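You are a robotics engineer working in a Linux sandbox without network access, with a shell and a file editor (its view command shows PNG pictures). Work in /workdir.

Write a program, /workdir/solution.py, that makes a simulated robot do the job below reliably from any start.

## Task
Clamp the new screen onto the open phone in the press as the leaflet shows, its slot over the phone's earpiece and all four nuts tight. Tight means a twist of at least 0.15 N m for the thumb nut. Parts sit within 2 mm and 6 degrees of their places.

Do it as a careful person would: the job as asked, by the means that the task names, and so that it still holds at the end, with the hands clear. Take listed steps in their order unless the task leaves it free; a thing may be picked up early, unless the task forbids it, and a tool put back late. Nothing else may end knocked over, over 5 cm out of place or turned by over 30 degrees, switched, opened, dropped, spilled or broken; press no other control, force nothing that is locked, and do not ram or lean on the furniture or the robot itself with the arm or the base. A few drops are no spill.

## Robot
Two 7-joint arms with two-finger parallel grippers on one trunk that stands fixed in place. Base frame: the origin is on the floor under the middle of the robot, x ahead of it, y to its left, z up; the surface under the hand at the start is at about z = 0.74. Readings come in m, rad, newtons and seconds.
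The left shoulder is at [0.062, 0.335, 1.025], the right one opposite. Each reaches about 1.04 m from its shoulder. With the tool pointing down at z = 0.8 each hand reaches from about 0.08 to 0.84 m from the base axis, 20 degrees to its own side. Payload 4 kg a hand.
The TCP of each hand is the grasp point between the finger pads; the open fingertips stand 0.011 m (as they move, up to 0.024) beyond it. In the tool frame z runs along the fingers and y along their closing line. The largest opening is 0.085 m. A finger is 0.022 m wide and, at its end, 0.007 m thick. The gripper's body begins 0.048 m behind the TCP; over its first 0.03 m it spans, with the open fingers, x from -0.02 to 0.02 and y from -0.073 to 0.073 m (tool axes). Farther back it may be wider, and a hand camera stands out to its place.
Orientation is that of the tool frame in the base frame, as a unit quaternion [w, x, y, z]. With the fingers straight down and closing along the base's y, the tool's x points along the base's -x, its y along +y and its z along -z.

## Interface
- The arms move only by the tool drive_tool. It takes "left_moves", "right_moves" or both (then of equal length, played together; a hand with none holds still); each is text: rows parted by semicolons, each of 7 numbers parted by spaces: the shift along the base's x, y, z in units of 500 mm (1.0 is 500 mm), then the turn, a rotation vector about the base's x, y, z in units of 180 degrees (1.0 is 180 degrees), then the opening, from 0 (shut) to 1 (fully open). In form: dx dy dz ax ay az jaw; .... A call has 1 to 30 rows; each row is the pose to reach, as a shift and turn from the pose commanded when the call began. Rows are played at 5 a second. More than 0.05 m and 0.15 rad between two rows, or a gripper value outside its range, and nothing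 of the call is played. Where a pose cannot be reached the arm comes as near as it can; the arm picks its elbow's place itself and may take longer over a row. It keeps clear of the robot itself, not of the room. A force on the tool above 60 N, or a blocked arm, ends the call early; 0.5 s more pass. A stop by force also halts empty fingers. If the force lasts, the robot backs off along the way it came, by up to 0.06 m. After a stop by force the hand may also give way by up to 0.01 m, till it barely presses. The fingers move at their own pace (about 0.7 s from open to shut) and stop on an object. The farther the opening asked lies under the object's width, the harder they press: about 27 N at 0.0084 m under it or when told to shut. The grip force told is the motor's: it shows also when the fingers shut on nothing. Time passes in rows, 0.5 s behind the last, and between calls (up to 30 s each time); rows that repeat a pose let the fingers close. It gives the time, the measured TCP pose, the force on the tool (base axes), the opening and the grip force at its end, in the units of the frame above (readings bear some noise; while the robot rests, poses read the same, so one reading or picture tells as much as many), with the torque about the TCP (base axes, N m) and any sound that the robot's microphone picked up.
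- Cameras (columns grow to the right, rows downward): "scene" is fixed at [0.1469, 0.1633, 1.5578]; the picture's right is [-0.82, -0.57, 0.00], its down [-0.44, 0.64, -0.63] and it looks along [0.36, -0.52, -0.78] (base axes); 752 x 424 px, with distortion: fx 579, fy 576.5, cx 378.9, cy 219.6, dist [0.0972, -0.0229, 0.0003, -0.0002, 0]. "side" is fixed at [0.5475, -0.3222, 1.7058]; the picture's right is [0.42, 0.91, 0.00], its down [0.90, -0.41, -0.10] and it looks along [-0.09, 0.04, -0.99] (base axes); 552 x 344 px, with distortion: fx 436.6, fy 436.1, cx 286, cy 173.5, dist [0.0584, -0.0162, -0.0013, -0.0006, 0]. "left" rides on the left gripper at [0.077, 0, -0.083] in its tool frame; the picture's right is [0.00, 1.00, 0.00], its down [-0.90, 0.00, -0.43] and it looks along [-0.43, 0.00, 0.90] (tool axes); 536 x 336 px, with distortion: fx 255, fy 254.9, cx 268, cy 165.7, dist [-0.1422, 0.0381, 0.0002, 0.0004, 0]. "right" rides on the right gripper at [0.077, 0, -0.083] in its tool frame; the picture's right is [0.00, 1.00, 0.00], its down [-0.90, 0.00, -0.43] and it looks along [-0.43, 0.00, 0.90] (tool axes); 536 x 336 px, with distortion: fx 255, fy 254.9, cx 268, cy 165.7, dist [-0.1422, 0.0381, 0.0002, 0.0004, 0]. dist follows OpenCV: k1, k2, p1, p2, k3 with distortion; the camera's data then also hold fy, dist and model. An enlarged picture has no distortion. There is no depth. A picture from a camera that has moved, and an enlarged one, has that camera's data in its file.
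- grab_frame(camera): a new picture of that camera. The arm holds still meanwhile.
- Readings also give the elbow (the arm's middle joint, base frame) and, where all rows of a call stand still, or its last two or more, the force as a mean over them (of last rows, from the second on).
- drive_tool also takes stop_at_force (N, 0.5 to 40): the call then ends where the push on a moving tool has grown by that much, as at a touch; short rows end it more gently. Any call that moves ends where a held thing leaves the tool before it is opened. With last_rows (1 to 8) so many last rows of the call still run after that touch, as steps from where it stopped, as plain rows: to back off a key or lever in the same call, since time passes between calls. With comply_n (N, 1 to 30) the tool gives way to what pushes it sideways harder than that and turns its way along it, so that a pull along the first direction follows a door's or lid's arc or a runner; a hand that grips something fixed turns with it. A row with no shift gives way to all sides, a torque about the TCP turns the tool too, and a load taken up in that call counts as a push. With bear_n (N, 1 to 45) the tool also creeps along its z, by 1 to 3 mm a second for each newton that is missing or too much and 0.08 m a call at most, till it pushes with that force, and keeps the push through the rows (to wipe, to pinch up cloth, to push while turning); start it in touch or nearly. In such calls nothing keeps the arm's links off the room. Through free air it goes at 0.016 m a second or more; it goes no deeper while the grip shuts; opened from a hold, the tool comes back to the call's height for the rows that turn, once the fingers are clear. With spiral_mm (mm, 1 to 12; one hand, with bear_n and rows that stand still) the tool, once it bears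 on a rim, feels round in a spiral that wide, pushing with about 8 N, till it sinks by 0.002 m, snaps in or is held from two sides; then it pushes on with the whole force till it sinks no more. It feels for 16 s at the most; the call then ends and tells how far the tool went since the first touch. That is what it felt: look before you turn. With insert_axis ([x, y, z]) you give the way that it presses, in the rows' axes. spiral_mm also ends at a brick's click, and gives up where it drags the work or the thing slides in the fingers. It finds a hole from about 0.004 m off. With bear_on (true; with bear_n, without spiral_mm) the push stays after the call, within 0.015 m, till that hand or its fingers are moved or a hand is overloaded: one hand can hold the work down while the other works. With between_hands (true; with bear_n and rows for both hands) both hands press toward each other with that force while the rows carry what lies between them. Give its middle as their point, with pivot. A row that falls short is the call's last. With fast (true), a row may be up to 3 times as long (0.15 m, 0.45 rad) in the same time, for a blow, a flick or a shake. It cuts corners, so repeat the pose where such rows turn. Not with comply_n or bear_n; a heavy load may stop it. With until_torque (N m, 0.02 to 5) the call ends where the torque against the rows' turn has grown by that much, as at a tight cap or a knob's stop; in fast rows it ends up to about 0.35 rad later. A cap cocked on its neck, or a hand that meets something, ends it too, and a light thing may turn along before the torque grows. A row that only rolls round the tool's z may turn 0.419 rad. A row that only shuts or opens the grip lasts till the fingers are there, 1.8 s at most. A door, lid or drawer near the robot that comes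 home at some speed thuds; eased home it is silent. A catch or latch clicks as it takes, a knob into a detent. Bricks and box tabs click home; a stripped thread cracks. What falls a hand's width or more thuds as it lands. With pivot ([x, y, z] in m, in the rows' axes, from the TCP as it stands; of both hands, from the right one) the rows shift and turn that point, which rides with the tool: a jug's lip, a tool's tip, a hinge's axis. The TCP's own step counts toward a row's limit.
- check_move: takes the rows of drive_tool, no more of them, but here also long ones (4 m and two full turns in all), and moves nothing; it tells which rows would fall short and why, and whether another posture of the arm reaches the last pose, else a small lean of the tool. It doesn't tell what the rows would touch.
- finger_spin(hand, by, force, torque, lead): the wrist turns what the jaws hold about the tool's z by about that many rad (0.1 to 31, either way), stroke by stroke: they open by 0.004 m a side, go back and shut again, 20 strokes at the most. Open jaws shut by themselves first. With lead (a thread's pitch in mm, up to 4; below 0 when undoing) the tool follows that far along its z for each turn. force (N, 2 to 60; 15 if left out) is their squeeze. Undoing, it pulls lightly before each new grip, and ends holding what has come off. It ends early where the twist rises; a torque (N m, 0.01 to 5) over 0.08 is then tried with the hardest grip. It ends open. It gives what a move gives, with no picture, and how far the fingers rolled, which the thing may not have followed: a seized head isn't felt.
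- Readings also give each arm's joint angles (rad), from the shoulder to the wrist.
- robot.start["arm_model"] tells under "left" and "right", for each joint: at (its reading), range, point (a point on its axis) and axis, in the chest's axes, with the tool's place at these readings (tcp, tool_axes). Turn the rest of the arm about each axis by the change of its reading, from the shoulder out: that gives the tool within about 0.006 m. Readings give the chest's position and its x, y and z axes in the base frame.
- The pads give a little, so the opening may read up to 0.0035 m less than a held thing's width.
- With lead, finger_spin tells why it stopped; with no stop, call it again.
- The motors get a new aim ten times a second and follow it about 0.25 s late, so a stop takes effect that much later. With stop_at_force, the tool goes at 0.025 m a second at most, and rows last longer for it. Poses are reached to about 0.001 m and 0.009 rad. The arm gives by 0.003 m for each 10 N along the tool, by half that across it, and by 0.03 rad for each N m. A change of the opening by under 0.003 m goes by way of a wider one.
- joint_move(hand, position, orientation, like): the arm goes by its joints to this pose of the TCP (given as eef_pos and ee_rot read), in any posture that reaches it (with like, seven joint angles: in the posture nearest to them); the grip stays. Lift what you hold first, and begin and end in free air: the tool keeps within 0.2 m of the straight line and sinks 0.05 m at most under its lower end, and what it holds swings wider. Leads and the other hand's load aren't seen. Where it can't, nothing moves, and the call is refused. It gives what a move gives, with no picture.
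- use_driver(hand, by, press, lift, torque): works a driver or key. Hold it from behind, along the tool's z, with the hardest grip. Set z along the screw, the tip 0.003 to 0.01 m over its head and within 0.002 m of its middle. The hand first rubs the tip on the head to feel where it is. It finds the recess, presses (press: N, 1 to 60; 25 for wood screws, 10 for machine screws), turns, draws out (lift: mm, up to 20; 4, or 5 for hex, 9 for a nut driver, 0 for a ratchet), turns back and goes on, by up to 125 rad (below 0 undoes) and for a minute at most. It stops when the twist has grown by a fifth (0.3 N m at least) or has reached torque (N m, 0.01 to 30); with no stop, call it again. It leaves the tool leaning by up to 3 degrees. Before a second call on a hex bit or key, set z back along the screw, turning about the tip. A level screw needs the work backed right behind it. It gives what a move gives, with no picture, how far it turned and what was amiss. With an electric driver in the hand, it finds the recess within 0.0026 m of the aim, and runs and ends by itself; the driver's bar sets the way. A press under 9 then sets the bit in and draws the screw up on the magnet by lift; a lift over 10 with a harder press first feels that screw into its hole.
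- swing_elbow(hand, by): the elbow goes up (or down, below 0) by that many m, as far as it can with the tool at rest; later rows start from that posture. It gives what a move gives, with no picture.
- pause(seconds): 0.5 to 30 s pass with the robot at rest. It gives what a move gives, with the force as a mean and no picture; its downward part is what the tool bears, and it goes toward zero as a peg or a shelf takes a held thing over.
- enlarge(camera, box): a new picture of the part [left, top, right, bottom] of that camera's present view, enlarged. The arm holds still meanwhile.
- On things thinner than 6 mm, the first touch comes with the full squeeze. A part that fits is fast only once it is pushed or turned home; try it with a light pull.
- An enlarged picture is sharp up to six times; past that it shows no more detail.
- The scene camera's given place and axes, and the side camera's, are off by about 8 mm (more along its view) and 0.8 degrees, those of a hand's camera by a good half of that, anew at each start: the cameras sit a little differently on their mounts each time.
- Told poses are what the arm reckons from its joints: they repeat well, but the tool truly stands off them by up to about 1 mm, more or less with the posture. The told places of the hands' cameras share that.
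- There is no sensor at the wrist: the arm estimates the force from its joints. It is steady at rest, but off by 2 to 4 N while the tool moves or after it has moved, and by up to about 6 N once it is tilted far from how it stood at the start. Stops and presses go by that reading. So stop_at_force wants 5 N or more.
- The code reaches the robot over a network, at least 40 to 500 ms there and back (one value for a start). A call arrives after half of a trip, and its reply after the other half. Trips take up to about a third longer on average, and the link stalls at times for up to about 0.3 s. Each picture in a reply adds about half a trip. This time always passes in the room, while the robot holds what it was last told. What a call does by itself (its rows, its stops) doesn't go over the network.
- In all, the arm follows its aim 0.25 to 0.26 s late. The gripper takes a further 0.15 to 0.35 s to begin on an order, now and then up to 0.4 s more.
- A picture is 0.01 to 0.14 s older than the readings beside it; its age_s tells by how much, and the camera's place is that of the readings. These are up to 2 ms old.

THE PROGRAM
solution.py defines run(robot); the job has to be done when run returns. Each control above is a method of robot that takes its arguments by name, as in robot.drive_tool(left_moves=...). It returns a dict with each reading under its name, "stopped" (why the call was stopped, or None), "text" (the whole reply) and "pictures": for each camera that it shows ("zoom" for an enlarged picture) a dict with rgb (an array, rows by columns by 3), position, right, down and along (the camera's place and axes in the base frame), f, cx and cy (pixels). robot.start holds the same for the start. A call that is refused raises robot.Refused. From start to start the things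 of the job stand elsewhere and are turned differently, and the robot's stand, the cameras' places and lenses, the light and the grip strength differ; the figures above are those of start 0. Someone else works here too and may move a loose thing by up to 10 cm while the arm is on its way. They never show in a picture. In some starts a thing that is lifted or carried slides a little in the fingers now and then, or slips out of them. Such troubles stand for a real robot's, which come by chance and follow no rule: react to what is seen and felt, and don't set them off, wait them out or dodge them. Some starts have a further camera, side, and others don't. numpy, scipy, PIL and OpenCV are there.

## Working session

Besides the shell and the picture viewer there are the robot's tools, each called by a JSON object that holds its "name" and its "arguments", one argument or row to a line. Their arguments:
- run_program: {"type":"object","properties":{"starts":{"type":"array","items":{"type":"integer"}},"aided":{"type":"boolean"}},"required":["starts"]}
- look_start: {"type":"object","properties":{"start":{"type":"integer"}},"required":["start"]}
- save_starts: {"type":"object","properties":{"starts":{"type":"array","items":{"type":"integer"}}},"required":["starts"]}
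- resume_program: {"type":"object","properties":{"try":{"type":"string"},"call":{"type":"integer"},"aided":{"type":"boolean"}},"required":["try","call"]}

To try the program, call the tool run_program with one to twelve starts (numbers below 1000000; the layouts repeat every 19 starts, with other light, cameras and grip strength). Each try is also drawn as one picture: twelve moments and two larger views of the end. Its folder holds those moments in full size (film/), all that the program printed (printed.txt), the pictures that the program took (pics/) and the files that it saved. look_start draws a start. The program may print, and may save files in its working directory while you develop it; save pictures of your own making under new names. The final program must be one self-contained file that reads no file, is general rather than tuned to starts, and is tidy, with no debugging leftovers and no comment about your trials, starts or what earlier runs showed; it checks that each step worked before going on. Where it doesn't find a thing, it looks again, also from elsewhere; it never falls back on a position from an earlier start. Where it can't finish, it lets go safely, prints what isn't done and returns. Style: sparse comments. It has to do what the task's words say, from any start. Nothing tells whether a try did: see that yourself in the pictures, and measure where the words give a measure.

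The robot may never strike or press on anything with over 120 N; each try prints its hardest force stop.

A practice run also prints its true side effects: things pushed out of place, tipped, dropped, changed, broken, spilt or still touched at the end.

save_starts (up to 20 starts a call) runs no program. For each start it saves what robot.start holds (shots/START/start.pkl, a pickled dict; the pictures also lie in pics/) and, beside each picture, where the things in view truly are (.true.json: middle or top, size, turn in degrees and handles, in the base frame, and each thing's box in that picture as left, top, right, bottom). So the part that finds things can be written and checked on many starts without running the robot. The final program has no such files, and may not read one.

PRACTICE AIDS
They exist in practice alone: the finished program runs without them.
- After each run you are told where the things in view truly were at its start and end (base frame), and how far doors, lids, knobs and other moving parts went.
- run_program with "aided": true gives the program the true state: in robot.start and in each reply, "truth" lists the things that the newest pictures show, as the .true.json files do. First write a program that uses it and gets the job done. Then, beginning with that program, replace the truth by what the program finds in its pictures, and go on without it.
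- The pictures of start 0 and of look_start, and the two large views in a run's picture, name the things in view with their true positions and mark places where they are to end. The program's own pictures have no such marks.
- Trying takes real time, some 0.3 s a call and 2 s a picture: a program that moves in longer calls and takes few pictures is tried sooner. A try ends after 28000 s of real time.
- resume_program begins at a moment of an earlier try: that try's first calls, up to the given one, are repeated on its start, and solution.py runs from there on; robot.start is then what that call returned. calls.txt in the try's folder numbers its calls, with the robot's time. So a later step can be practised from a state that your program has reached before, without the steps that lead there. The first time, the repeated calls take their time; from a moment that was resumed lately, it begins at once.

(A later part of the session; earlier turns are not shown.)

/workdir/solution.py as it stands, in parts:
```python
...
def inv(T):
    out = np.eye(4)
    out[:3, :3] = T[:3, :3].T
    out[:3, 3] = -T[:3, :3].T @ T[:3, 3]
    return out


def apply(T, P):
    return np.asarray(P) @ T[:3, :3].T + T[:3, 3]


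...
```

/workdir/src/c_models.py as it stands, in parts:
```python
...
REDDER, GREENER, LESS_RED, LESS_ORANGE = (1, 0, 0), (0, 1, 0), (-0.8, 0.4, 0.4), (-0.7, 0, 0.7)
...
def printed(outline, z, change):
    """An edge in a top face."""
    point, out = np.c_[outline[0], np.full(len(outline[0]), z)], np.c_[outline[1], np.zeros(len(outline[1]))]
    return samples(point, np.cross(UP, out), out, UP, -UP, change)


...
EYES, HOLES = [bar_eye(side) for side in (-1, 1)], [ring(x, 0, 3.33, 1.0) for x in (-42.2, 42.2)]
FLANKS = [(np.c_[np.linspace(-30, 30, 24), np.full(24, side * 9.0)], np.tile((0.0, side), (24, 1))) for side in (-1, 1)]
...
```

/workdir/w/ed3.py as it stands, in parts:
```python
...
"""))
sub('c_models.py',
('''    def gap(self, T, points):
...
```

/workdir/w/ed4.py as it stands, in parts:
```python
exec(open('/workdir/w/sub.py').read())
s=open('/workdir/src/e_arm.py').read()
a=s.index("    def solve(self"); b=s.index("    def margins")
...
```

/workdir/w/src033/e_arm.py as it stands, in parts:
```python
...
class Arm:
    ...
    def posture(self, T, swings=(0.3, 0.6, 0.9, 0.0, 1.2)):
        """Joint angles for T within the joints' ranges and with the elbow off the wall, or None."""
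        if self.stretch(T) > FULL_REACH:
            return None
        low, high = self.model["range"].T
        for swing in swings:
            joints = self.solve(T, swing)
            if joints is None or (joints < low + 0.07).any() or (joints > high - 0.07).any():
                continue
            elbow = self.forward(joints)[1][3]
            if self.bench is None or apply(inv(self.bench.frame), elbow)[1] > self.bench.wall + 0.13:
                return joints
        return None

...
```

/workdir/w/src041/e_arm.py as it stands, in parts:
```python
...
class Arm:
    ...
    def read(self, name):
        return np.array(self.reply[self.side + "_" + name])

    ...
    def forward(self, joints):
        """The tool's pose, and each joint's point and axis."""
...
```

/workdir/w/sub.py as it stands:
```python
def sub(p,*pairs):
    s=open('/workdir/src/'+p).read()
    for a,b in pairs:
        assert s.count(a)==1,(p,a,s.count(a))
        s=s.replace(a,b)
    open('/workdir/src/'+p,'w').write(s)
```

{"name": "resume_program", "arguments": {
  "try": "032_start129",
  "call": 60
}}

```text
start 129: the program ran to its end; ended at 266 s after 74 calls; force stops 0; side effects: none; picture: runs/042_start129/film.png
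truly, at the start (base frame, m): press pad middle [0.543, -0.38, 0.755], turned -86.0 degrees; open phone middle [0.572, -0.123, 0.746], turned -92.0 degrees; new screen middle [0.695, -0.375, 0.754], turned -90.0 degrees; pressure bar middle [0.721, -0.081, 0.748], turned -138.0 degrees; pressure bar middle [0.556, -0.237, 0.748], turned -103.0 degrees; thumb nut middle [0.665, -0.163, 0.749], turned 1.0 degrees; thumb nut middle [0.642, -0.063, 0.749], turned 6.0 degrees; thumb nut middle [0.486, -0.221, 0.749], turned 107.0 degrees; thumb nut middle [0.517, -0.052, 0.749], turned 28.0 degrees; blue patch lead middle [0.588, 0.291, 0.743]; long parts mat middle [0.619, -0.377, 0.747], turned -88.0 degrees; blue network plug middle [0.709, 0.313, 0.745], turned -90.0 degrees; focus bracket middle [0.61, 0.794, 0.764], turned -84.0 degrees; blue network plug middle [0.709, 0.269, 0.745], turned -90.0 degrees
truly, at the end (base frame, m): press pad middle [0.67, -0.255, 0.756], turned -90.0 degrees; open phone middle [0.67, -0.255, 0.762], turned -90.0 degrees; new screen middle [0.695, -0.375, 0.754], turned -90.0 degrees; pressure bar middle [0.721, -0.081, 0.748], turned -138.0 degrees; pressure bar middle [0.556, -0.237, 0.748], turned -103.0 degrees; thumb nut middle [0.664, -0.163, 0.749], turned 9.0 degrees; thumb nut middle [0.642, -0.063, 0.749], turned 6.0 degrees; thumb nut middle [0.486, -0.221, 0.749], turned 107.0 degrees; thumb nut middle [0.517, -0.052, 0.749], turned 28.0 degrees; long parts mat middle [0.619, -0.377, 0.747], turned -88.0 degrees; leaflet middle [0.891, -0.243, 0.875], turned -90.0 degrees; blue patch lead middle [0.588, 0.291, 0.743]; yellow usb plug middle [0.707, 0.053, 0.744], turned -90.0 degrees; yellow patch lead middle [0.588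, 0.075, 0.742]; blue network plug middle [0.709, 0.313, 0.745], turned -90.0 degrees; focus bracket middle [0.61, 0.794, 0.764], turned -84.0 degrees
032_start129 1
DONE
```

```bash
cd /workdir; d=$(ls -d runs/*start129 | tail -1); echo $d; grep -v "notice \(nut\|bar\|screen\)" $d/log.txt | cut -c1-190 | head -70
```

```text
runs/042_start129
[4]   notice phone 1 [0.66] (-70.3 98.2 -8.6 | -0.7 -5.9 -1.3)
[6]   notice phone 1 [0.71, 0.7, 0.17] (-68.4 98.7 -6.3 | -0.5 -6.3 -1.4)
[7] install phone 130.5
[11]  seated 0.0 (0.0 0.0 0.0 | 0.0 0.0 0.0)
[13]  seated 0.0 (0.0 0.0 0.0 | 0.0 0.0 0.0)
[13] install phone 139.1
[15]   notice phone 1 [0.56, 0.55, 0.14, 0.12] (-69.1 99.1 -7.1 | 0.1 -5.9 -1.2)
[17]   notice phone 1 [0.75, 0.75] (-68.7 99.0 -5.7 | -0.0 -6.7 -1.3)
[17]  grasp None None None
[17]  push 4.527 (6.8 97.3 29.3 | 180.0 0.0 -1.3) [-0.02501851  0.01362274  0.        ] False
[24]  shoved None (-17.8 110.7 29.3 | -179.8 0.0 -1.4) [-0.5  0.5  0.7]
[26] install phone 175.2
[30]   notice phone 1 [0.63, 0.63, 0.63, 0.63, 0.12] (-85.3 99.8 -12.0 | 0.0 0.0 -1.7)
[32]   notice phone 1 [0.76, 0.76] (-85.4 99.4 -12.0 | 0.0 0.0 -1.7)
[32]  grasp None None None
[32]  push 3.338 (-85.4 99.4 20.9 | 180.0 0.0 -1.7) [-0.01714591  0.0181939   0.        ] True
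[39]  shoved None (-101.5 117.0 19.4 | -180.0 -0.2 -1.5) [ 0.3 -2.9  3.8]
[41] install phone 213.7
[45]   notice phone 1 [0.59, 0.59, 0.59] (-100.8 117.1 -12.0 | 0.0 0.0 0.5)
[48]   notice phone 1 [0.74, 0.74] (-101.2 117.1 -12.0 | 0.0 0.0 0.5)
[48]  grasp 0.3172 (0.0 0.4 20.9 | 180.0 0.0 -0.0) 0.0653
[51]  low look 0.9179 (-101.7 117.1 -12.0 | 0.0 -0.2 0.5) 
[54]  closed 0.0581 21.5 (0.1 0.0 21.1 | 179.9 0.1 -0.2)
[55]  hold 0.9179 (0.2 -0.5 21.2 | 179.9 0.3 -0.0) (0.0 0.5 -0.0 | -0.1 -0.2 0.0)
[57]  hold 0.9179 (0.2 -0.5 20.9 | 179.9 0.3 0.0) (0.1 0.0 0.3 | -0.0 -0.0 -0.1)
[59]  local press 0.2832 (-0.6 0.0 -0.0 | 0.0 -0.0 0.2)
[59]  hold 0.9179 (0.4 -1.0 21.0 | 179.9 0.3 0.1) (0.1 0.5 -0.1 | 0.0 0.0 -0.0)
[66]  hold 0.9254 (0.4 -0.6 21.0 | 179.9 0.3 0.1) (0.1 -0.5 -0.0 | 0.0 -0.0 -0.0)
[67]  down False 0.0001 0.0057 (0.2 -0.7 0.1 | 0.0 -0.2 -0.0) [-1.1 -1.5  3.8]
[71]  seated 0.9179 (-0.7 -0.3 -0.2 | 0.1 -0.1 0.2)
```

{"name": "resume_program", "arguments": {
  "try": "032_start132",
  "call": 141
}}

```text
start 132: the program crashed; ended at 758 s after 131 calls; force stops 0; side effects: none; picture: runs/043_start132/film.png
truly, at the start (base frame, m): press pad middle [0.459, -0.375, 0.755], turned -90.0 degrees; open phone middle [0.436, -0.151, 0.746], turned -95.0 degrees; new screen middle [0.611, -0.38, 0.754], turned -94.0 degrees; pressure bar middle [0.628, -0.14, 0.748], turned -90.0 degrees; pressure bar middle [0.5, 0.001, 0.748], turned 13.0 degrees; thumb nut middle [0.558, -0.167, 0.749], turned -69.0 degrees; thumb nut middle [0.417, -0.282, 0.749], turned -36.0 degrees; thumb nut middle [0.446, -0.228, 0.749], turned -62.0 degrees; thumb nut middle [0.45, -0.07, 0.749], turned 172.0 degrees; yellow usb plug middle [0.607, 0.053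, 0.744], turned -90.0 degrees; long parts mat middle [0.535, -0.378, 0.747], turned -92.0 degrees; yellow patch lead middle [0.488, 0.075, 0.742]; yellow barrel plug middle [0.608, 0.097, 0.745], turned -90.0 degrees; white usb plug middle [0.607, 0.161, 0.744], turned -90.0 degrees; white patch lead middle [0.489, 0.183, 0.742]; white usb-c plug middle [0.608, 0.205, 0.743], turned -90.0 degrees
truly, at the end (base frame, m): press pad middle [0.57, -0.255, 0.756], turned -90.0 degrees; open phone middle [0.57, -0.255, 0.762], turned -90.0 degrees; new screen middle [0.602, -0.349, 0.751], turned -92.0 degrees; pressure bar middle [0.628, -0.14, 0.748], turned -90.0 degrees; pressure bar middle [0.5, 0.001, 0.748], turned 13.0 degrees; thumb nut middle [0.558, -0.167, 0.749], turned -69.0 degrees; thumb nut middle [0.417, -0.282, 0.749], turned -36.0 degrees; thumb nut middle [0.446, -0.228, 0.749], turned -62.0 degrees; thumb nut middle [0.45, -0.07, 0.749], turned 172.0 degrees; long parts mat middle [0.536, -0.38, 0.747], turned -92.0 degrees; leaflet middle [0.794, -0.264, 0.875], turned -90.0 degrees; blue patch lead middle [0.488, 0.291, 0.743]; white patch lead middle [0.489, 0.183, 0.742]; yellow usb plug middle [0.607, 0.053, 0.744], turned -90.0 degrees
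032_start132 2
Traceback (most recent call last):
  File "solution.py", line 1788, in run
    elif k==2: job.lay_screen(job.fitted[1])
               ~~~~~~~~~~~~~~^^^^^^^^^^^^^^^
  File "solution.py", line 1606, in lay_screen
    screen = self.install(SCREEN, place, RIM_LEVEL + 0.0025, RIM_LEVEL)
  File "solution.py", line 1532, in install
    self.search([kind], last)
    ~~~~~~~~~~~^^^^^^^^^^^^^^
  File "solution.py", line 1240, in search
    if gaze(self.arm, point, 0.29 - 0.1 * turn, yaw_of(self.bench.frame) + np.pi + turn):
       ~~~~^^^^^^^^^^^^^^^^^^^^^^^^^^^^^^^^^^^^^^^^^^^^^^^^^^^^^^^^^^^^^^^^^^^^^^^^^^^^^
  File "solution.py", line 924, in gaze
    return arm.jaw == MAX_OPENING or arm.set_jaw(MAX_OPENING)
                                     ~~~~~~~~~~~^^^^^^^^^^^^^
  File "solution.py", line 812, in set_jaw
    return self.go(self.aim, hold=hold)
           ~~~~~~~^^^^^^^^^^^^^^^^^^^^^
  File "solution.py", line 808, in go
    return self.drive(poses + [T] * hold, **options)
           ~~~~~~~~~~^^^^^^^^^^^^^^^^^^^^^^^^^^^^^^^
  File "solution.py", line 795, in drive
    self.reply = self.robot.drive_tool(**{self.side + "_moves": text}, **options)
                 ^^^^^^^^^^^^^^^^^^^^^
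  File "solution.py", line 1799, in _capped
    if _n[0]>CAP: raise RuntimeError('cap')
                  ^^^^^^^^^^^^^^^^^^^^^^^^^
RuntimeError: cap
```

```bash
cd /workdir; d=$(ls -d runs/*start132 | tail -1); echo $d; grep -v "notice \(nut\|bar\)" $d/log.txt | cut -c1-150 | head -80
```

```text
runs/043_start132
[4]   notice screen 1 [0.45] (25.6 -78.9 0.4 | -3.3 -1.5 -0.3)
[6]   notice screen 1 [0.47, 0.12] (25.7 -78.4 0.5 | -3.8 -1.0 -0.9)
[7] install screen 296.7
[11]  seated 0.4333 (-0.4 -0.4 6.2 | 0.0 1.0 0.0)
[13]  seated 0.4444 (-2.0 2.3 7.1 | 0.1 0.4 -0.1)
[13] install screen 307.2
[15]   notice screen 1 [0.87, 0.77, 0.53, 0.41, 0.31, 0.29] (24.7 -74.0 -6.6 | 5.5 1.7 -1.7)
[18]   notice screen 1 [0.86, 0.74] (25.6 -73.5 -2.8 | 8.7 0.4 -1.6)
[18]  grasp 4.0573 (-15.0 -0.6 19.1 | 180.0 -3.0 -0.0) 0.0618
[21]  low look 0.9556 (26.2 -73.2 -1.4 | 9.9 0.2 -1.6) 
[23]  touched -0.0001
[25]  closed 0.0464 0.1 (13.4 0.5 27.6 | 179.9 -3.1 0.1)
[25]  lost
[27] install screen 343.7
[31]   notice screen 1 [0.85, 0.79, 0.79, 0.76, 0.35, 0.32] (25.6 -73.7 -1.0 | 0.0 0.0 -1.4)
[34]   notice screen 1 [0.76, 0.75] (25.8 -73.4 -1.0 | 0.0 0.0 -1.7)
[34]  grasp 5.3417 (-15.0 -1.2 19.1 | 180.0 -3.0 -0.0) 0.0605
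[37]  low look 0.7111 (25.9 -72.8 -3.2 | 1.1 -0.2 -1.8) 
[41]  closed 0.0488 4.2 (13.5 4.5 25.2 | 178.9 -3.1 0.3)
[41]  lost
[43] install screen 381.5
[47]   notice screen 1 [0.86, 0.8, 0.78, 0.77, 0.35, 0.32] (25.9 -73.9 -1.0 | 0.0 0.0 -1.5)
[50]   notice screen 1 [0.76, 0.76] (26.0 -73.2 -1.0 | 0.0 0.0 -1.7)
[50]  grasp 5.4547 (-15.0 -1.3 19.1 | 180.0 -3.0 -0.0) 0.0604
[50]  push 4.4307 (1.0 -72.5 25.5 | 180.0 0.0 -1.7) [ 0.03430936 -0.03637125  0.        ] True
[57]  shoved None (35.2 -109.2 23.2 | 180.0 0.0 -1.6) [ 0.6 -0.7 -0.6]
[59] install screen 428.6
[63]   notice screen 1 [0.87, 0.82, 0.81, 0.8, 0.43, 0.37] (30.2 -79.1 -1.0 | 0.0 0.0 -2.6)
[65]   notice screen 1 [0.92, 0.91, 0.83, 0.54, 0.45, 0.43] (29.7 -79.4 -4.8 | 6.9 0.9 -2.9)
[67]   notice screen 1 [0.88, 0.53, 0.52, 0.51, 0.48, 0.33] (29.6 -80.5 -3.3 | 10.8 0.4 -3.1)
[69]   notice screen 1 [0.6, 0.38, 0.29, 0.21, 0.1, 0.1] (30.2 -80.3 -3.5 | 10.9 0.0 -2.6)
[71]   notice screen 1 [0.6, 0.18, 0.14, 0.14] (30.3 -79.3 -3.1 | 10.7 0.1 -2.9)
[73]   notice screen 1 [0.82, 0.79, 0.79, 0.71, 0.69, 0.69] (30.1 -79.0 -3.4 | 10.4 -0.3 -3.2)
[75]   notice screen 1 []
[77]   notice screen 1 [0.2, 0.18, 0.17, 0.13]
[79]   notice screen 1 [0.88, 0.59, 0.58, 0.58, 0.55, 0.53] (29.7 -79.6 -2.6 | 11.0 0.2 -2.9)
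[81]   notice screen 1 [0.82, 0.55, 0.54, 0.53, 0.46, 0.25] (30.0 -79.7 -3.2 | 10.8 0.2 -2.9)
[83]   notice screen 1 [0.93, 0.92, 0.49, 0.44, 0.24, 0.23] (30.0 -79.5 -4.2 | 9.0 1.1 -3.1)
[85]   notice screen 1 [0.9, 0.52, 0.51, 0.46, 0.27, 0.27] (30.1 -79.1 -3.1 | 10.7 0.4 -3.0)
[87]   notice screen 1 [0.58, 0.22, 0.13, 0.12, 0.12, 0.12] (30.1 -79.9 -2.2 | 11.6 -0.1 -2.8)
[89]   notice screen 1 [0.59, 0.4, 0.21, 0.2, 0.17, 0.11] (30.5 -79.7 -2.4 | 11.5 0.0 -2.5)
[91]   notice screen 1 [0.7, 0.43, 0.39, 0.34, 0.22, 0.2] (30.7 -79.0 -2.5 | 10.9 0.2 -3.0)
[93]   notice screen 1 [0.6, 0.44, 0.42, 0.41, 0.26, 0.18] (30.6 -79.0 -2.8 | 11.0 -0.0 -3.0)
[95]   notice screen 1 [0.6, 0.27, 0.16, 0.14, 0.1] (30.6 -79.3 -2.6 | 11.1 0.2 -2.9)
[97]   notice screen 1 [0.11, 0.11]
[99]   notice screen 1 [0.87, 0.57, 0.53, 0.33, 0.32, 0.25] (30.2 -79.2 -2.2 | 11.2 0.2 -3.0)
[101]   notice screen 1 [0.8, 0.51, 0.41, 0.36, 0.29, 0.28] (30.3 -79.4 -2.4 | 11.1 0.1 -2.9)
[103]   notice screen 1 [0.89, 0.75] (30.3 -79.0 -2.7 | 10.4 0.0 -2.9)
[103]  grasp None None None
[103]  push 8.399 (6.3 -58.5 27.4 | 180.0 0.0 -2.9) [-0.00128068 -0.02496718  0.        ] True
[110]  shoved None (5.2 -83.5 25.5 | 179.9 -0.0 -2.9) [0.5 0.1 0.1]
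[112] install screen 706.5
[116]   notice screen 0 [0.24, 0.16, 0.15]
[118]   notice screen 1 [0.58, 0.58, 0.38, 0.29, 0.2, 0.18] (29.1 -91.7 -1.0 | 0.0 0.0 -0.8)
[120]   notice screen 1 [0.53, 0.11] (29.0 -92.2 -7.5 | 0.0 0.0 -0.7)
[120]  grasp None None None
[120]  push 2.6551 (29.0 -92.2 19.0 | 180.0 0.0 -0.7) [ 0.01744849 -0.01790391  0.        ] True
[127]  shoved None (45.3 -106.1 24.3 | -179.7 0.0 -0.7) [-2.6  4.  12.8]
[129] install screen 754.9
```

```bash
cd /workdir; python3 w/final.py; awk 'length>120{print FILENAME": "FNR": "$0}' solution.py; python3 -m pyflakes solution.py 2>&1 | head; cat w/st.sh; cat src/b_view.py src/d_find.py; sed -n '/def free_spot/,/def put_back/p' src/h_job.py
```

```text
1690 lines; long: [396, 725]
solution.py: 396:            [printed(outline, 12, LESS_RED) for outline in EYES + FLANKS] + [printed(hole, 12, REDDER) for hole in HOLES],
solution.py: 725:         return self.bench is None or apply(inv(self.bench.frame), self.forward(joints)[1][3])[1] > self.bench.wall + 0.13
python3.13: No module named pyflakes
for r in /workdir/runs/$1_start*; do echo "${r##*start} $(cat $r/printed.txt | tr '\n' ' ') $(grep -E "spin 2.5" $r/log.txt | awk '{printf "%s%.1f ", ($0 ~ /twist/ ? "" : "!"), $(NF-1)}')"; done
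python3 /workdir/w/sum.py $1 | sed -E 's/ d\([^)]*\)//g; s/ T[-0-9.]+//g; s/ s0.[0-2][0-9]\([^)]*\)/ s0/g'


class View:
    """A picture with its camera; tool is the TCP's pose if the camera rides on the hand."""

    def __init__(self, picture, tool=None, opening=None, mount=np.eye(4)):
        self.rgb = np.ascontiguousarray(picture["rgb"])
        self.size = np.array(self.rgb.shape[1::-1])
        u, _, vt = np.linalg.svd(np.array([picture[k] for k in ("right", "down", "along")], float).T)
        self.told = pose(picture["position"])
        self.told[:3, :3] = u @ vt
        self.T = self.told @ mount
        self.f = np.array([picture["f"], picture.get("fy", picture["f"])], float)
        self.c = np.array([picture["cx"], picture["cy"]], float) - 0.5
        self.dist = np.array(picture.get("dist", np.zeros(5)), float)
        self.level = colours(self.rgb[::2, ::2])[1]
        self.free = np.ones(self.rgb.shape[:2], np.uint8)
        self.tool = tool
        if tool is not None:
            self.hide_fingers(opening)

    def hide_fingers(self, opening):
        half, tip = opening / 2, fingertip(opening)
        pad = [(0.0115, half - 0.0005, tip), (0.0115, half + 0.008, tip), (0.0115, half + 0.014, tip - 0.012),
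               (0.0115, half - 0.0005, tip - 0.038), (0.0115, half + 0.014, tip - 0.038)]
        link = [(0.019, half + 0.006, tip - 0.03), (0.016, half + 0.027, tip - 0.03), (0.02, 0.075, -0.05),
                (0.02, half + 0.002, tip - 0.045), (0.02, 0.012, -0.047)]
        body = [(0.02, 0.0, -0.046), (0.02, 0.075, -0.046), (0.02, 0.0, -0.06)]
        for side, corners in itertools.product((-1, 1), (pad, link, body)):
            P = np.vstack([np.array(corners) * [sx, side, 1] for sx in (-1, 1)])
            uv = np.round(self.project(apply(self.tool, P))).astype(np.int32)
            cv2.fillConvexPoly(self.free, cv2.convexHull(uv), 0)

    def project(self, P):
        v = (np.asarray(P) - self.T[:3, 3]) @ self.T[:3, :3]
        xy = v[..., :2] / np.maximum(v[..., 2:], 1e-3)
        if self.dist.any():
            x, y = xy[..., 0], xy[..., 1]
            k1, k2, p1, p2 = self.dist[:4]
            r2 = np.minimum(x * x + y * y, 3.0)
            k = 1 + k1 * r2 + k2 * r2 * r2
            xy = np.stack([x * k + 2 * p1 * x * y + p2 * (r2 + 2 * x * x),
                           y * k + p1 * (r2 + 2 * y * y) + 2 * p2 * x * y], -1)
        return np.clip(xy * self.f + self.c, -1e4, 1e4)

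    def sees(self, uv, border=2):
        inside = ((uv >= border) & (uv < self.size - 1 - border)).all(-1)
        at = np.clip(np.round(uv), 0, self.size - 1).astype(int)
        return inside & (self.free[at[..., 1], at[..., 0]] > 0)

    def scale(self, point):
        """Pixels per metre at a point."""
        return self.f[0] / np.linalg.norm(point - self.T[:3, 3])


class Map:
    """A view's colour classes laid flat on the xy plane of a frame; rows run along x, columns along y."""

    def __init__(self, view, frame, low, high, cell):
        self.frame, self.cell = frame, cell
        self.x, self.y = np.meshgrid(np.arange(low[0], high[0], cell), np.arange(low[1], high[1], cell), indexing="ij")
        points = apply(frame, np.stack([self.x, self.y, 0 * self.x], -1))
        uv = view.project(points).astype(np.float32)
        blur = max(0.3, 0.4 * cell * view.scale(points.mean((0, 1))))
        smooth = cv2.GaussianBlur(view.rgb.astype(np.float32), (0, 0), blur)
        self.seen = view.sees(uv)
        rgb = cv2.remap(smooth, uv[..., 0], uv[..., 1], cv2.INTER_LINEAR) * self.seen[..., None]
        self.brightness = rgb.sum(2) + 1
        self.classes = {name: c.astype(np.float32) for name, c in colours(rgb, view.level)[0].items()}


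NARROW = 1.5, 1.5, 0.8, 0.6


def match(chart, kind, count=1):
    """The best places of a kind's pattern in a map, as (score, pose)."""
    n = int((np.hypot(*kind.size[:2]) / 2 + 10 * MM) / chart.cell)
    u, v = np.mgrid[-n:n + 1, -n:n + 1] * chart.cell / MM
    best = np.full(chart.seen.shape, -1.0, np.float32)
    turned = np.zeros_like(best)
    for yaw in np.arange(0, kind.period or 1e-3, np.radians(5)):
        c, s = np.cos(yaw), np.sin(yaw)
        layers = kind.pattern(c * u + s * v, c * v - s * u)
        score = sum(cv2.filter2D(chart.classes[name], -1, (on / on.sum() - off / off.sum()).astype(np.float32),
                                 borderType=cv2.BORDER_CONSTANT) for name, on, off in layers) / len(layers)
        turned[score > best] = yaw
        best = np.maximum(best, score)
    peaks = []
    for _ in range(count):
        i, j = np.unravel_index(best.argmax(), best.shape)
        peaks.append((float(best[i, j]), chart.frame @ flat(chart.x[i, j], chart.y[i, j], -kind.face, turned[i, j])))
        cv2.circle(best, (int(j), int(i)), int(0.8 * kind.size[1] / chart.cell), -1.0, -1)
    return peaks


def likeness(view, kind, T):
    """How well the colours at T fit the kind's pattern, marked down where too little of it shows."""
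    half = kind.size[:2] / 2 + 8 * MM
    chart = Map(view, T @ pose((0, 0, kind.face)), -half, half, MM)
    scores = []
    for name, on, off in kind.pattern(chart.x / MM, chart.y / MM):
        inside, outside = (chart.classes[name][zone & chart.seen].sum() / max((zone & chart.seen).sum(), 1)
                           for zone in (on, off))
        scores.append((inside - outside) * ramp(chart.seen[on].mean(), 0.45, 0.75))
    return np.mean(scores)


def find_edges(view, kind, T, span):
    """Looks across each visible model edge. Gives the edges, what was found, the normals and which are real."""
    edges = kind.edges
    toward = apply(inv(T), view.T[:3, 3]) - edges[:, 0]
    edges = edges[((edges[:, 3] * toward).sum(1) > 0) != ((edges[:, 4] * toward).sum(1) > 0)]
    edges = edges[view.sees(view.project(apply(T, edges[:, 0])), 3)]
    point, change = edges[:, 0], edges[:, 5]
    uv, ahead, out = (view.project(apply(T, point + 1e-4 * d)) for d in (0, edges[:, 1], edges[:, 2]))
    normal = unit(ahead - uv)[:, ::-1] * (1, -1)
    normal *= np.sign(((out - uv) * normal).sum(1, keepdims=True))
    scale = view.scale(T[:3, 3])
    stride = max(0.5, 0.1 * MM * scale)
    n = int(max(1.5, span * scale) / stride) + 2
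    offsets = np.arange(-n, n + 1) * stride
    if not hasattr(view, "smooth"):
        view.smooth = cv2.split(cv2.GaussianBlur(view.rgb.astype(np.float32), (0, 0), 1.4 * stride))
    at = uv[:, None] + offsets[:, None] * normal[:, None]
    profile = np.stack([map_coordinates(c, [at[..., 1], at[..., 0]], order=1, mode="nearest") for c in view.smooth], -1)
    step = profile[:, 2:] - profile[:, :-2]
    directed, plain = (step * change[:, None]).sum(2), np.linalg.norm(step, axis=2) / 1.7
    response = np.where(change.any(1, keepdims=True), directed, plain)
    k, rows = response[:, 1:-1].argmax(1) + 1, np.arange(len(point))
    before, peak, after = response[rows, k - 1], response[rows, k], response[rows, k + 1]
    shift = offsets[k + 1] + 0.5 * stride * (before - after) / np.minimum(before - 2 * peak + after, -1e-6)
    return edges, uv + shift[:, None] * normal, normal, (peak > 3.5) & (peak >= before) & (peak >= after)


def fit(kind, views, T, slack, spans=(4, 2.5, 1.5, 0.8, 0.6), seen=None):
    """Fits a kind's edges to views, starting from T, which is trusted to slack (mm and degrees, own axes).

    Gives the pose and the share of edges that agree with it, lengthwise or crosswise, whichever is less.
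    Where seen tells the pose that each view's camera alone sees, the camera's seat on the hand is
    fitted too, and given as a third result.
    """
    sigma = np.r_[np.array(slack[:3]) * MM, np.radians(slack[3:]), ([8 * MM] * 3 + [0.015] * 3) * bool(seen)]

    def state(x):
        for view in views if seen else ():
            view.T = view.told @ pose(x[6:9], x[9:])
        return T @ pose(x[:3], x[3:6])

    def residuals(x):
        now = state(x)
        return np.concatenate([((view.project(apply(now, edges[ok, 0])) - uv[ok]) * normal[ok]).sum(1) / pixel
                               for view, pixel, (edges, uv, normal, ok) in zip(views, pixels, found)])

    x = np.zeros(len(sigma))
    pixels = [max(1.0, 0.25 * MM * view.scale(T[:3, 3])) for view in views]
    for turn, span in enumerate(spans):
        now = state(x)
        found = [find_edges(view, kind, view.T @ seen[i] if seen and not turn else now, span * MM)
                 for i, view in enumerate(views)]
        edges, real = (np.concatenate([f[i] for f in found]) for i in (0, 3))
        if real.sum() < 15:
            return (T, 0.0) + (np.eye(4),) * bool(seen)
        for _ in range(3):
            r = residuals(x)
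            J = np.stack([(residuals(x + d) - r) / 1e-6 for d in 1e-6 * np.eye(len(x))], 1) * sigma
            weight = 1 / (1 + (r / max(0.3, 3 * np.median(np.abs(r)))) ** 2)
            x -= sigma * np.linalg.solve(J.T @ (J * weight[:, None]) + np.eye(len(x)), J.T @ (weight * r) + x / sigma)
    real[real] = np.abs(residuals(x)) < 1.0
    crosswise = np.abs(edges[:, 1, 1]) > 0.7
    agree = min(real[group].sum() / max(group.sum(), 12) for group in (crosswise, ~crosswise))
    return (state(x), agree) + ((pose(x[6:9], x[9:]),) if seen else ())


def refit(kind, view, T, slack):
    """A fit from a good guess, which looks wider only if the nearest edges don't agree."""
    near = fit(kind, [view], T, slack, NARROW)
    return near if near[1] > 0.85 else max(near, fit(kind, [view], T, slack), key=lambda found: found[1])


def levelled(kind, T):
    """T without a tilt that is too small to be real; a nut always counts as lying level."""
    if kind not in DISC and tilt_of(T) > np.radians(3):
        return T
    middle = DISC.get(kind, 0) * UP
    return flat(*apply(T, middle) - middle, yaw_of(T))


def at_rest(view, kind, T, plate, supports):
    """The pose on T's line of sight in which a part would lie: as usual, or a bar leaning on what is under it."""
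    eye, face = view.T[:3, 3], apply(T, kind.face * UP)
    along, slopes = np.linspace(-0.045, 0.045, 19), np.linspace(-0.4, 0.4, 81)
    height, slope = plate + kind.rest, 0.0
    for _ in range(3):
        top = flat(*eye + (face - eye) * (height + kind.face - eye[2]) / (face[2] - eye[2]), yaw_of(T))
        rest = top @ pose(turn=(0, -slope, 0)) @ pose(-kind.face * UP)
        if kind.name == BAR.name:
            points = apply(rest, np.outer(along, (1, 0, 0)))
            ground = np.max([np.where(other.gaps(P, points) < 0, P[2, 3] + other.size[2], plate + kind.rest)
                             for other, P in supports], axis=0)
            height, slope = min(zip((ground - np.outer(slopes, along)).max(1), slopes))
    return rest


def recognise(view, kind, T, plate, supports, expected):
    """How surely a part lies near T, and its pose: at rest if that fits about as well as any."""
    count = 2 if kind is SCREEN else 12 if kind is ON_EDGE else 1
    guesses = [T @ flat(0, 0, 0, 2 * np.pi * k / count) for k in range(count)]
    T, agree = max((fit(kind, [view], guess, (4, 4, 4, 2, 2, 4)) for guess in guesses), key=lambda found: found[1])
    if agree < 0.3:
        return 0.0, T
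    resting = fit(kind, [view], at_rest(view, kind, T, plate, supports), (3, 3, 0.01, 0.01, 0.01, 3), (2, 1, 0.6))
    if resting[1] > agree - (0.25 if kind in (STRIP_UP, ON_SIDE) else 0.1) or T[2, 3] < plate - PLATE_HEIGHT - 0.002:
        T, agree = resting[0], max(agree, resting[1])
    return agree * max(likeness(view, kind, T), 0.6 * (expected and agree > 0.75)), levelled(kind, T)


def which_way_up(view, kind, T, agree):
    """Tries a level nut's fit the other way up too; the upright one counts only if it is clearly better."""
    other = HUB_UP if kind is NUT else NUT
    turned, also = fit(other, [view], T @ pose((DISC[kind] - DISC[other]) * UP), (3, 3, 3, 3, 3, 10), NARROW)
    return max((agree, kind, T), (also, other, turned), key=lambda found: found[0] + 0.04 * (found[1] is HUB_UP))


def identify_nut(view, middle):
    """How the nut with its disc near that point lies, seen from close by: (agreement, kind, pose)."""
    around, wide = np.arange(12) * np.pi / 6, (4, 2.5) + NARROW
    guesses = ([(kind, (0, 0, 0), lift * MM, spans) for lift in (0, -3.5, 3.5) for spans in (wide, NARROW)
                for kind in (NUT, HUB_UP)]
               + [(NUT, (0.4 * np.cos(a), 0.4 * np.sin(a), 0), 0, wide) for a in around[::2]]
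               + [(ON_EDGE, (0, 0, a), 0, wide) for a in around])
    best = 0.0, None, None
    for kind, turn, lift, spans in guesses:
        guess = pose(middle + lift * UP, turn) @ pose(-DISC[kind] * UP)
        T, agree = fit(kind, [view], guess, (3, 3, 3, 3, 3, 10), spans)
        found = (agree, kind, T) if kind is ON_EDGE or agree < 0.4 else which_way_up(view, kind, T, agree)
        best = found if found[0] > best[0] + 0.03 else best
        if best[0] > 0.85:
            break
    return best


def identify(view, kind, T):
    """How the part near T lies, seen from close by: (agreement, kind, pose). A bar's black strip tells its way up."""
    if kind in DISC:
        return identify_nut(view, apply(T, DISC[kind] * UP))
    T, agree = refit(kind, view, T, (3, 3, 2, 1, 1, 3))
    if kind.name != BAR.name:
        return agree, kind, T
    top = Map(view, T @ pose(kind.face * UP), (-0.025, -0.00825), (0.025, 0.0085), 0.5 * MM)
    if kind is ON_SIDE:
        # Unlike a shadow, the strip ends sharply, 2 mm from the body.
        shade = np.log(top.brightness)
        right, left = (abs(np.median(shade[:, beyond] - shade[:, on])) for beyond, on in ((0, 4), (-1, -5)))
        log("  strip", right, left)
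        return agree, kind, T @ flat(0, 0, 0, np.pi * (left > right))
    form = STRIP_UP if top.classes["dark"].sum() > 2 * top.classes["red"].sum() else BAR
    return agree, form, T @ pose((kind.face - form.face) * UP)
    def free_spot(self):
        """A place on the mat for the part in the hand, with room to turn it over if it needs that; or None."""
        arm, kind, obstacles = self.arm, self.held.kind, self.obstacles()
        grip, spots = inv(self.hold), [self.bench.at(x, y, kind.rest) for x, y in SPOTS]
        spots.sort(key=lambda T: (self.misses(Part(kind, T)), abs(arm.stretch(T @ DOWN) - 0.55)))
        for slack, spot in itertools.product((0.004, 0.001), spots):
            options = sorted((spot @ flat(0, 0, 0, yaw) for yaw in np.arange(24) * np.pi / 12),
                             key=lambda T: strain(arm, T @ grip))
            for T in options[:24 if kind.period else 2]:
                nearby = [T @ flat(x, y, 0, 8 * y) for x, y in itertools.product((-slack, slack), repeat=2)]
                if (kind.gaps(T, obstacles).min() > slack + (0.016 if kind in PARTS else 0.008)
                        and self.bench.inset(kind.corners(T)) > slack
                        and (kind in PARTS or all(plan_tip(arm, kind, P, obstacles) for P in nearby))
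                        and feasible(arm, T @ grip, arm.opening)
                        and finger_room(obstacles, T @ grip, kind.width, 3 * MM).min() > 0.008):
                    return T
        return None

    def put_back(self):
```

```bash
cd /workdir; cat > /tmp/e.py <<'EOF'
exec(open('/workdir/w/sub.py').read())
sub('c_models.py',("           [printed(outline, 12, LESS_RED) for outline in EYES + FLANKS] + [printed(hole, 12, REDDER) for hole in HOLES],\n",
"           [printed(edge, 12, LESS_RED) for edge in EYES + FLANKS] + [printed(hole, 12, REDDER) for hole in HOLES],\n"))
sub('e_arm.py',("        return self.bench is None or apply(inv(self.bench.frame), self.forward(joints)[1][3])[1] > self.bench.wall + 0.13\n",
"        elbow = self.forward(joints)[1][3]\n        return self.bench is None or apply(inv(self.bench.frame), elbow)[1] > self.bench.wall + 0.13\n"))
EOF
python3 /tmp/e.py; python3 w/final.py; cp solution.py w/sol044.py; rm -rf w/src044; cp -r src w/src044; cat w/quick.py w/full.py; cat w/sum.py | head -40
```

```text
1691 lines; long: []
QUICK=True
QUICK=False
import sys,re,glob,os
pat=sys.argv[2] if len(sys.argv)>2 else None
for run in sorted(glob.glob(f'/workdir/runs/{sys.argv[1]}_*'),key=lambda r:int(r.split('start')[1])):
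    L=open(run+'/log.txt').read().split('\n'); out=[]
    if pat:
        print('==',run.split('_')[-1]); print('\n'.join(l[:170] for l in L if re.search(pat,l))); continue
    for l in L:
        m=re.match(r'\[(\d+)\] +(\S+)(.*)',l)
        if not m: continue
        n,k,r=m.groups(); w=r.split()
        if k=='install': out.append(f'| {w[0]}@{n}')
        elif k=='low' and float(w[1])<0.7: out.append(f'LOW{float(w[1]):.2f}')
        elif k=='touched': out.append(f'touch{float(w[0])*1000:.1f}')
        elif k=='lost': out.append('LOST@'+n)
        elif k=='grasp' and (w[0]=='None' or float(w[0])>3): out.append('g'+w[0][:4])
        elif k=='hold':
            v=[float(x) for x in re.findall(r'-?\d+\.\d+',r)]
            if v[0]<0.7: out.append(f'h{v[0]:.2f}')
            if len(v)>12 and (max(abs(v[7]),abs(v[9]))>1.5 or max(map(abs,v[10:12]))>2): out.append('SLID@%s(%.1f %.1f|%.1f %.1f)'%(n,v[7],v[9],v[10],v[11]))
        elif k=='down':
            v=[float(x) for x in re.findall(r'-?\d+\.\d+',r.split('(')[1])]; out.append('d(%.1f %.1f %.1f)'%tuple(v[:3]))
        elif k=='seated':
            v=[float(x) for x in re.findall(r'-?\d+\.\d+',r)]
            if v[0]<0.5 or max(map(abs,v[1:3]))>0.9 or abs(v[3])>1.3 or max(map(abs,v[4:6]))>1.2: out.append('s%.2f(%.1f %.1f %.1f|%.1f %.1f)'%tuple(v[:6]))
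        elif k=='spin' and 'torque' in r: out.append('T%s'%(w[-2][:4] if 'twist' in r else '-'))
        elif k in('push','NOWAY','REFUSED','STOPPED'): out.append(k.upper()+'@'+n)
        elif k=='screen': out.append('top%.1f'%(float(w[1])*1000))
        elif k=='recentred': out.append('r(%s)'%' '.join(r.strip(' (').split()[:2]))
        elif k=='drag': out.append('DRAG@'+n)
        elif k=='Traceback': out.append('EXC')
    print(run.split('_')[-1],' '.join(out))
```

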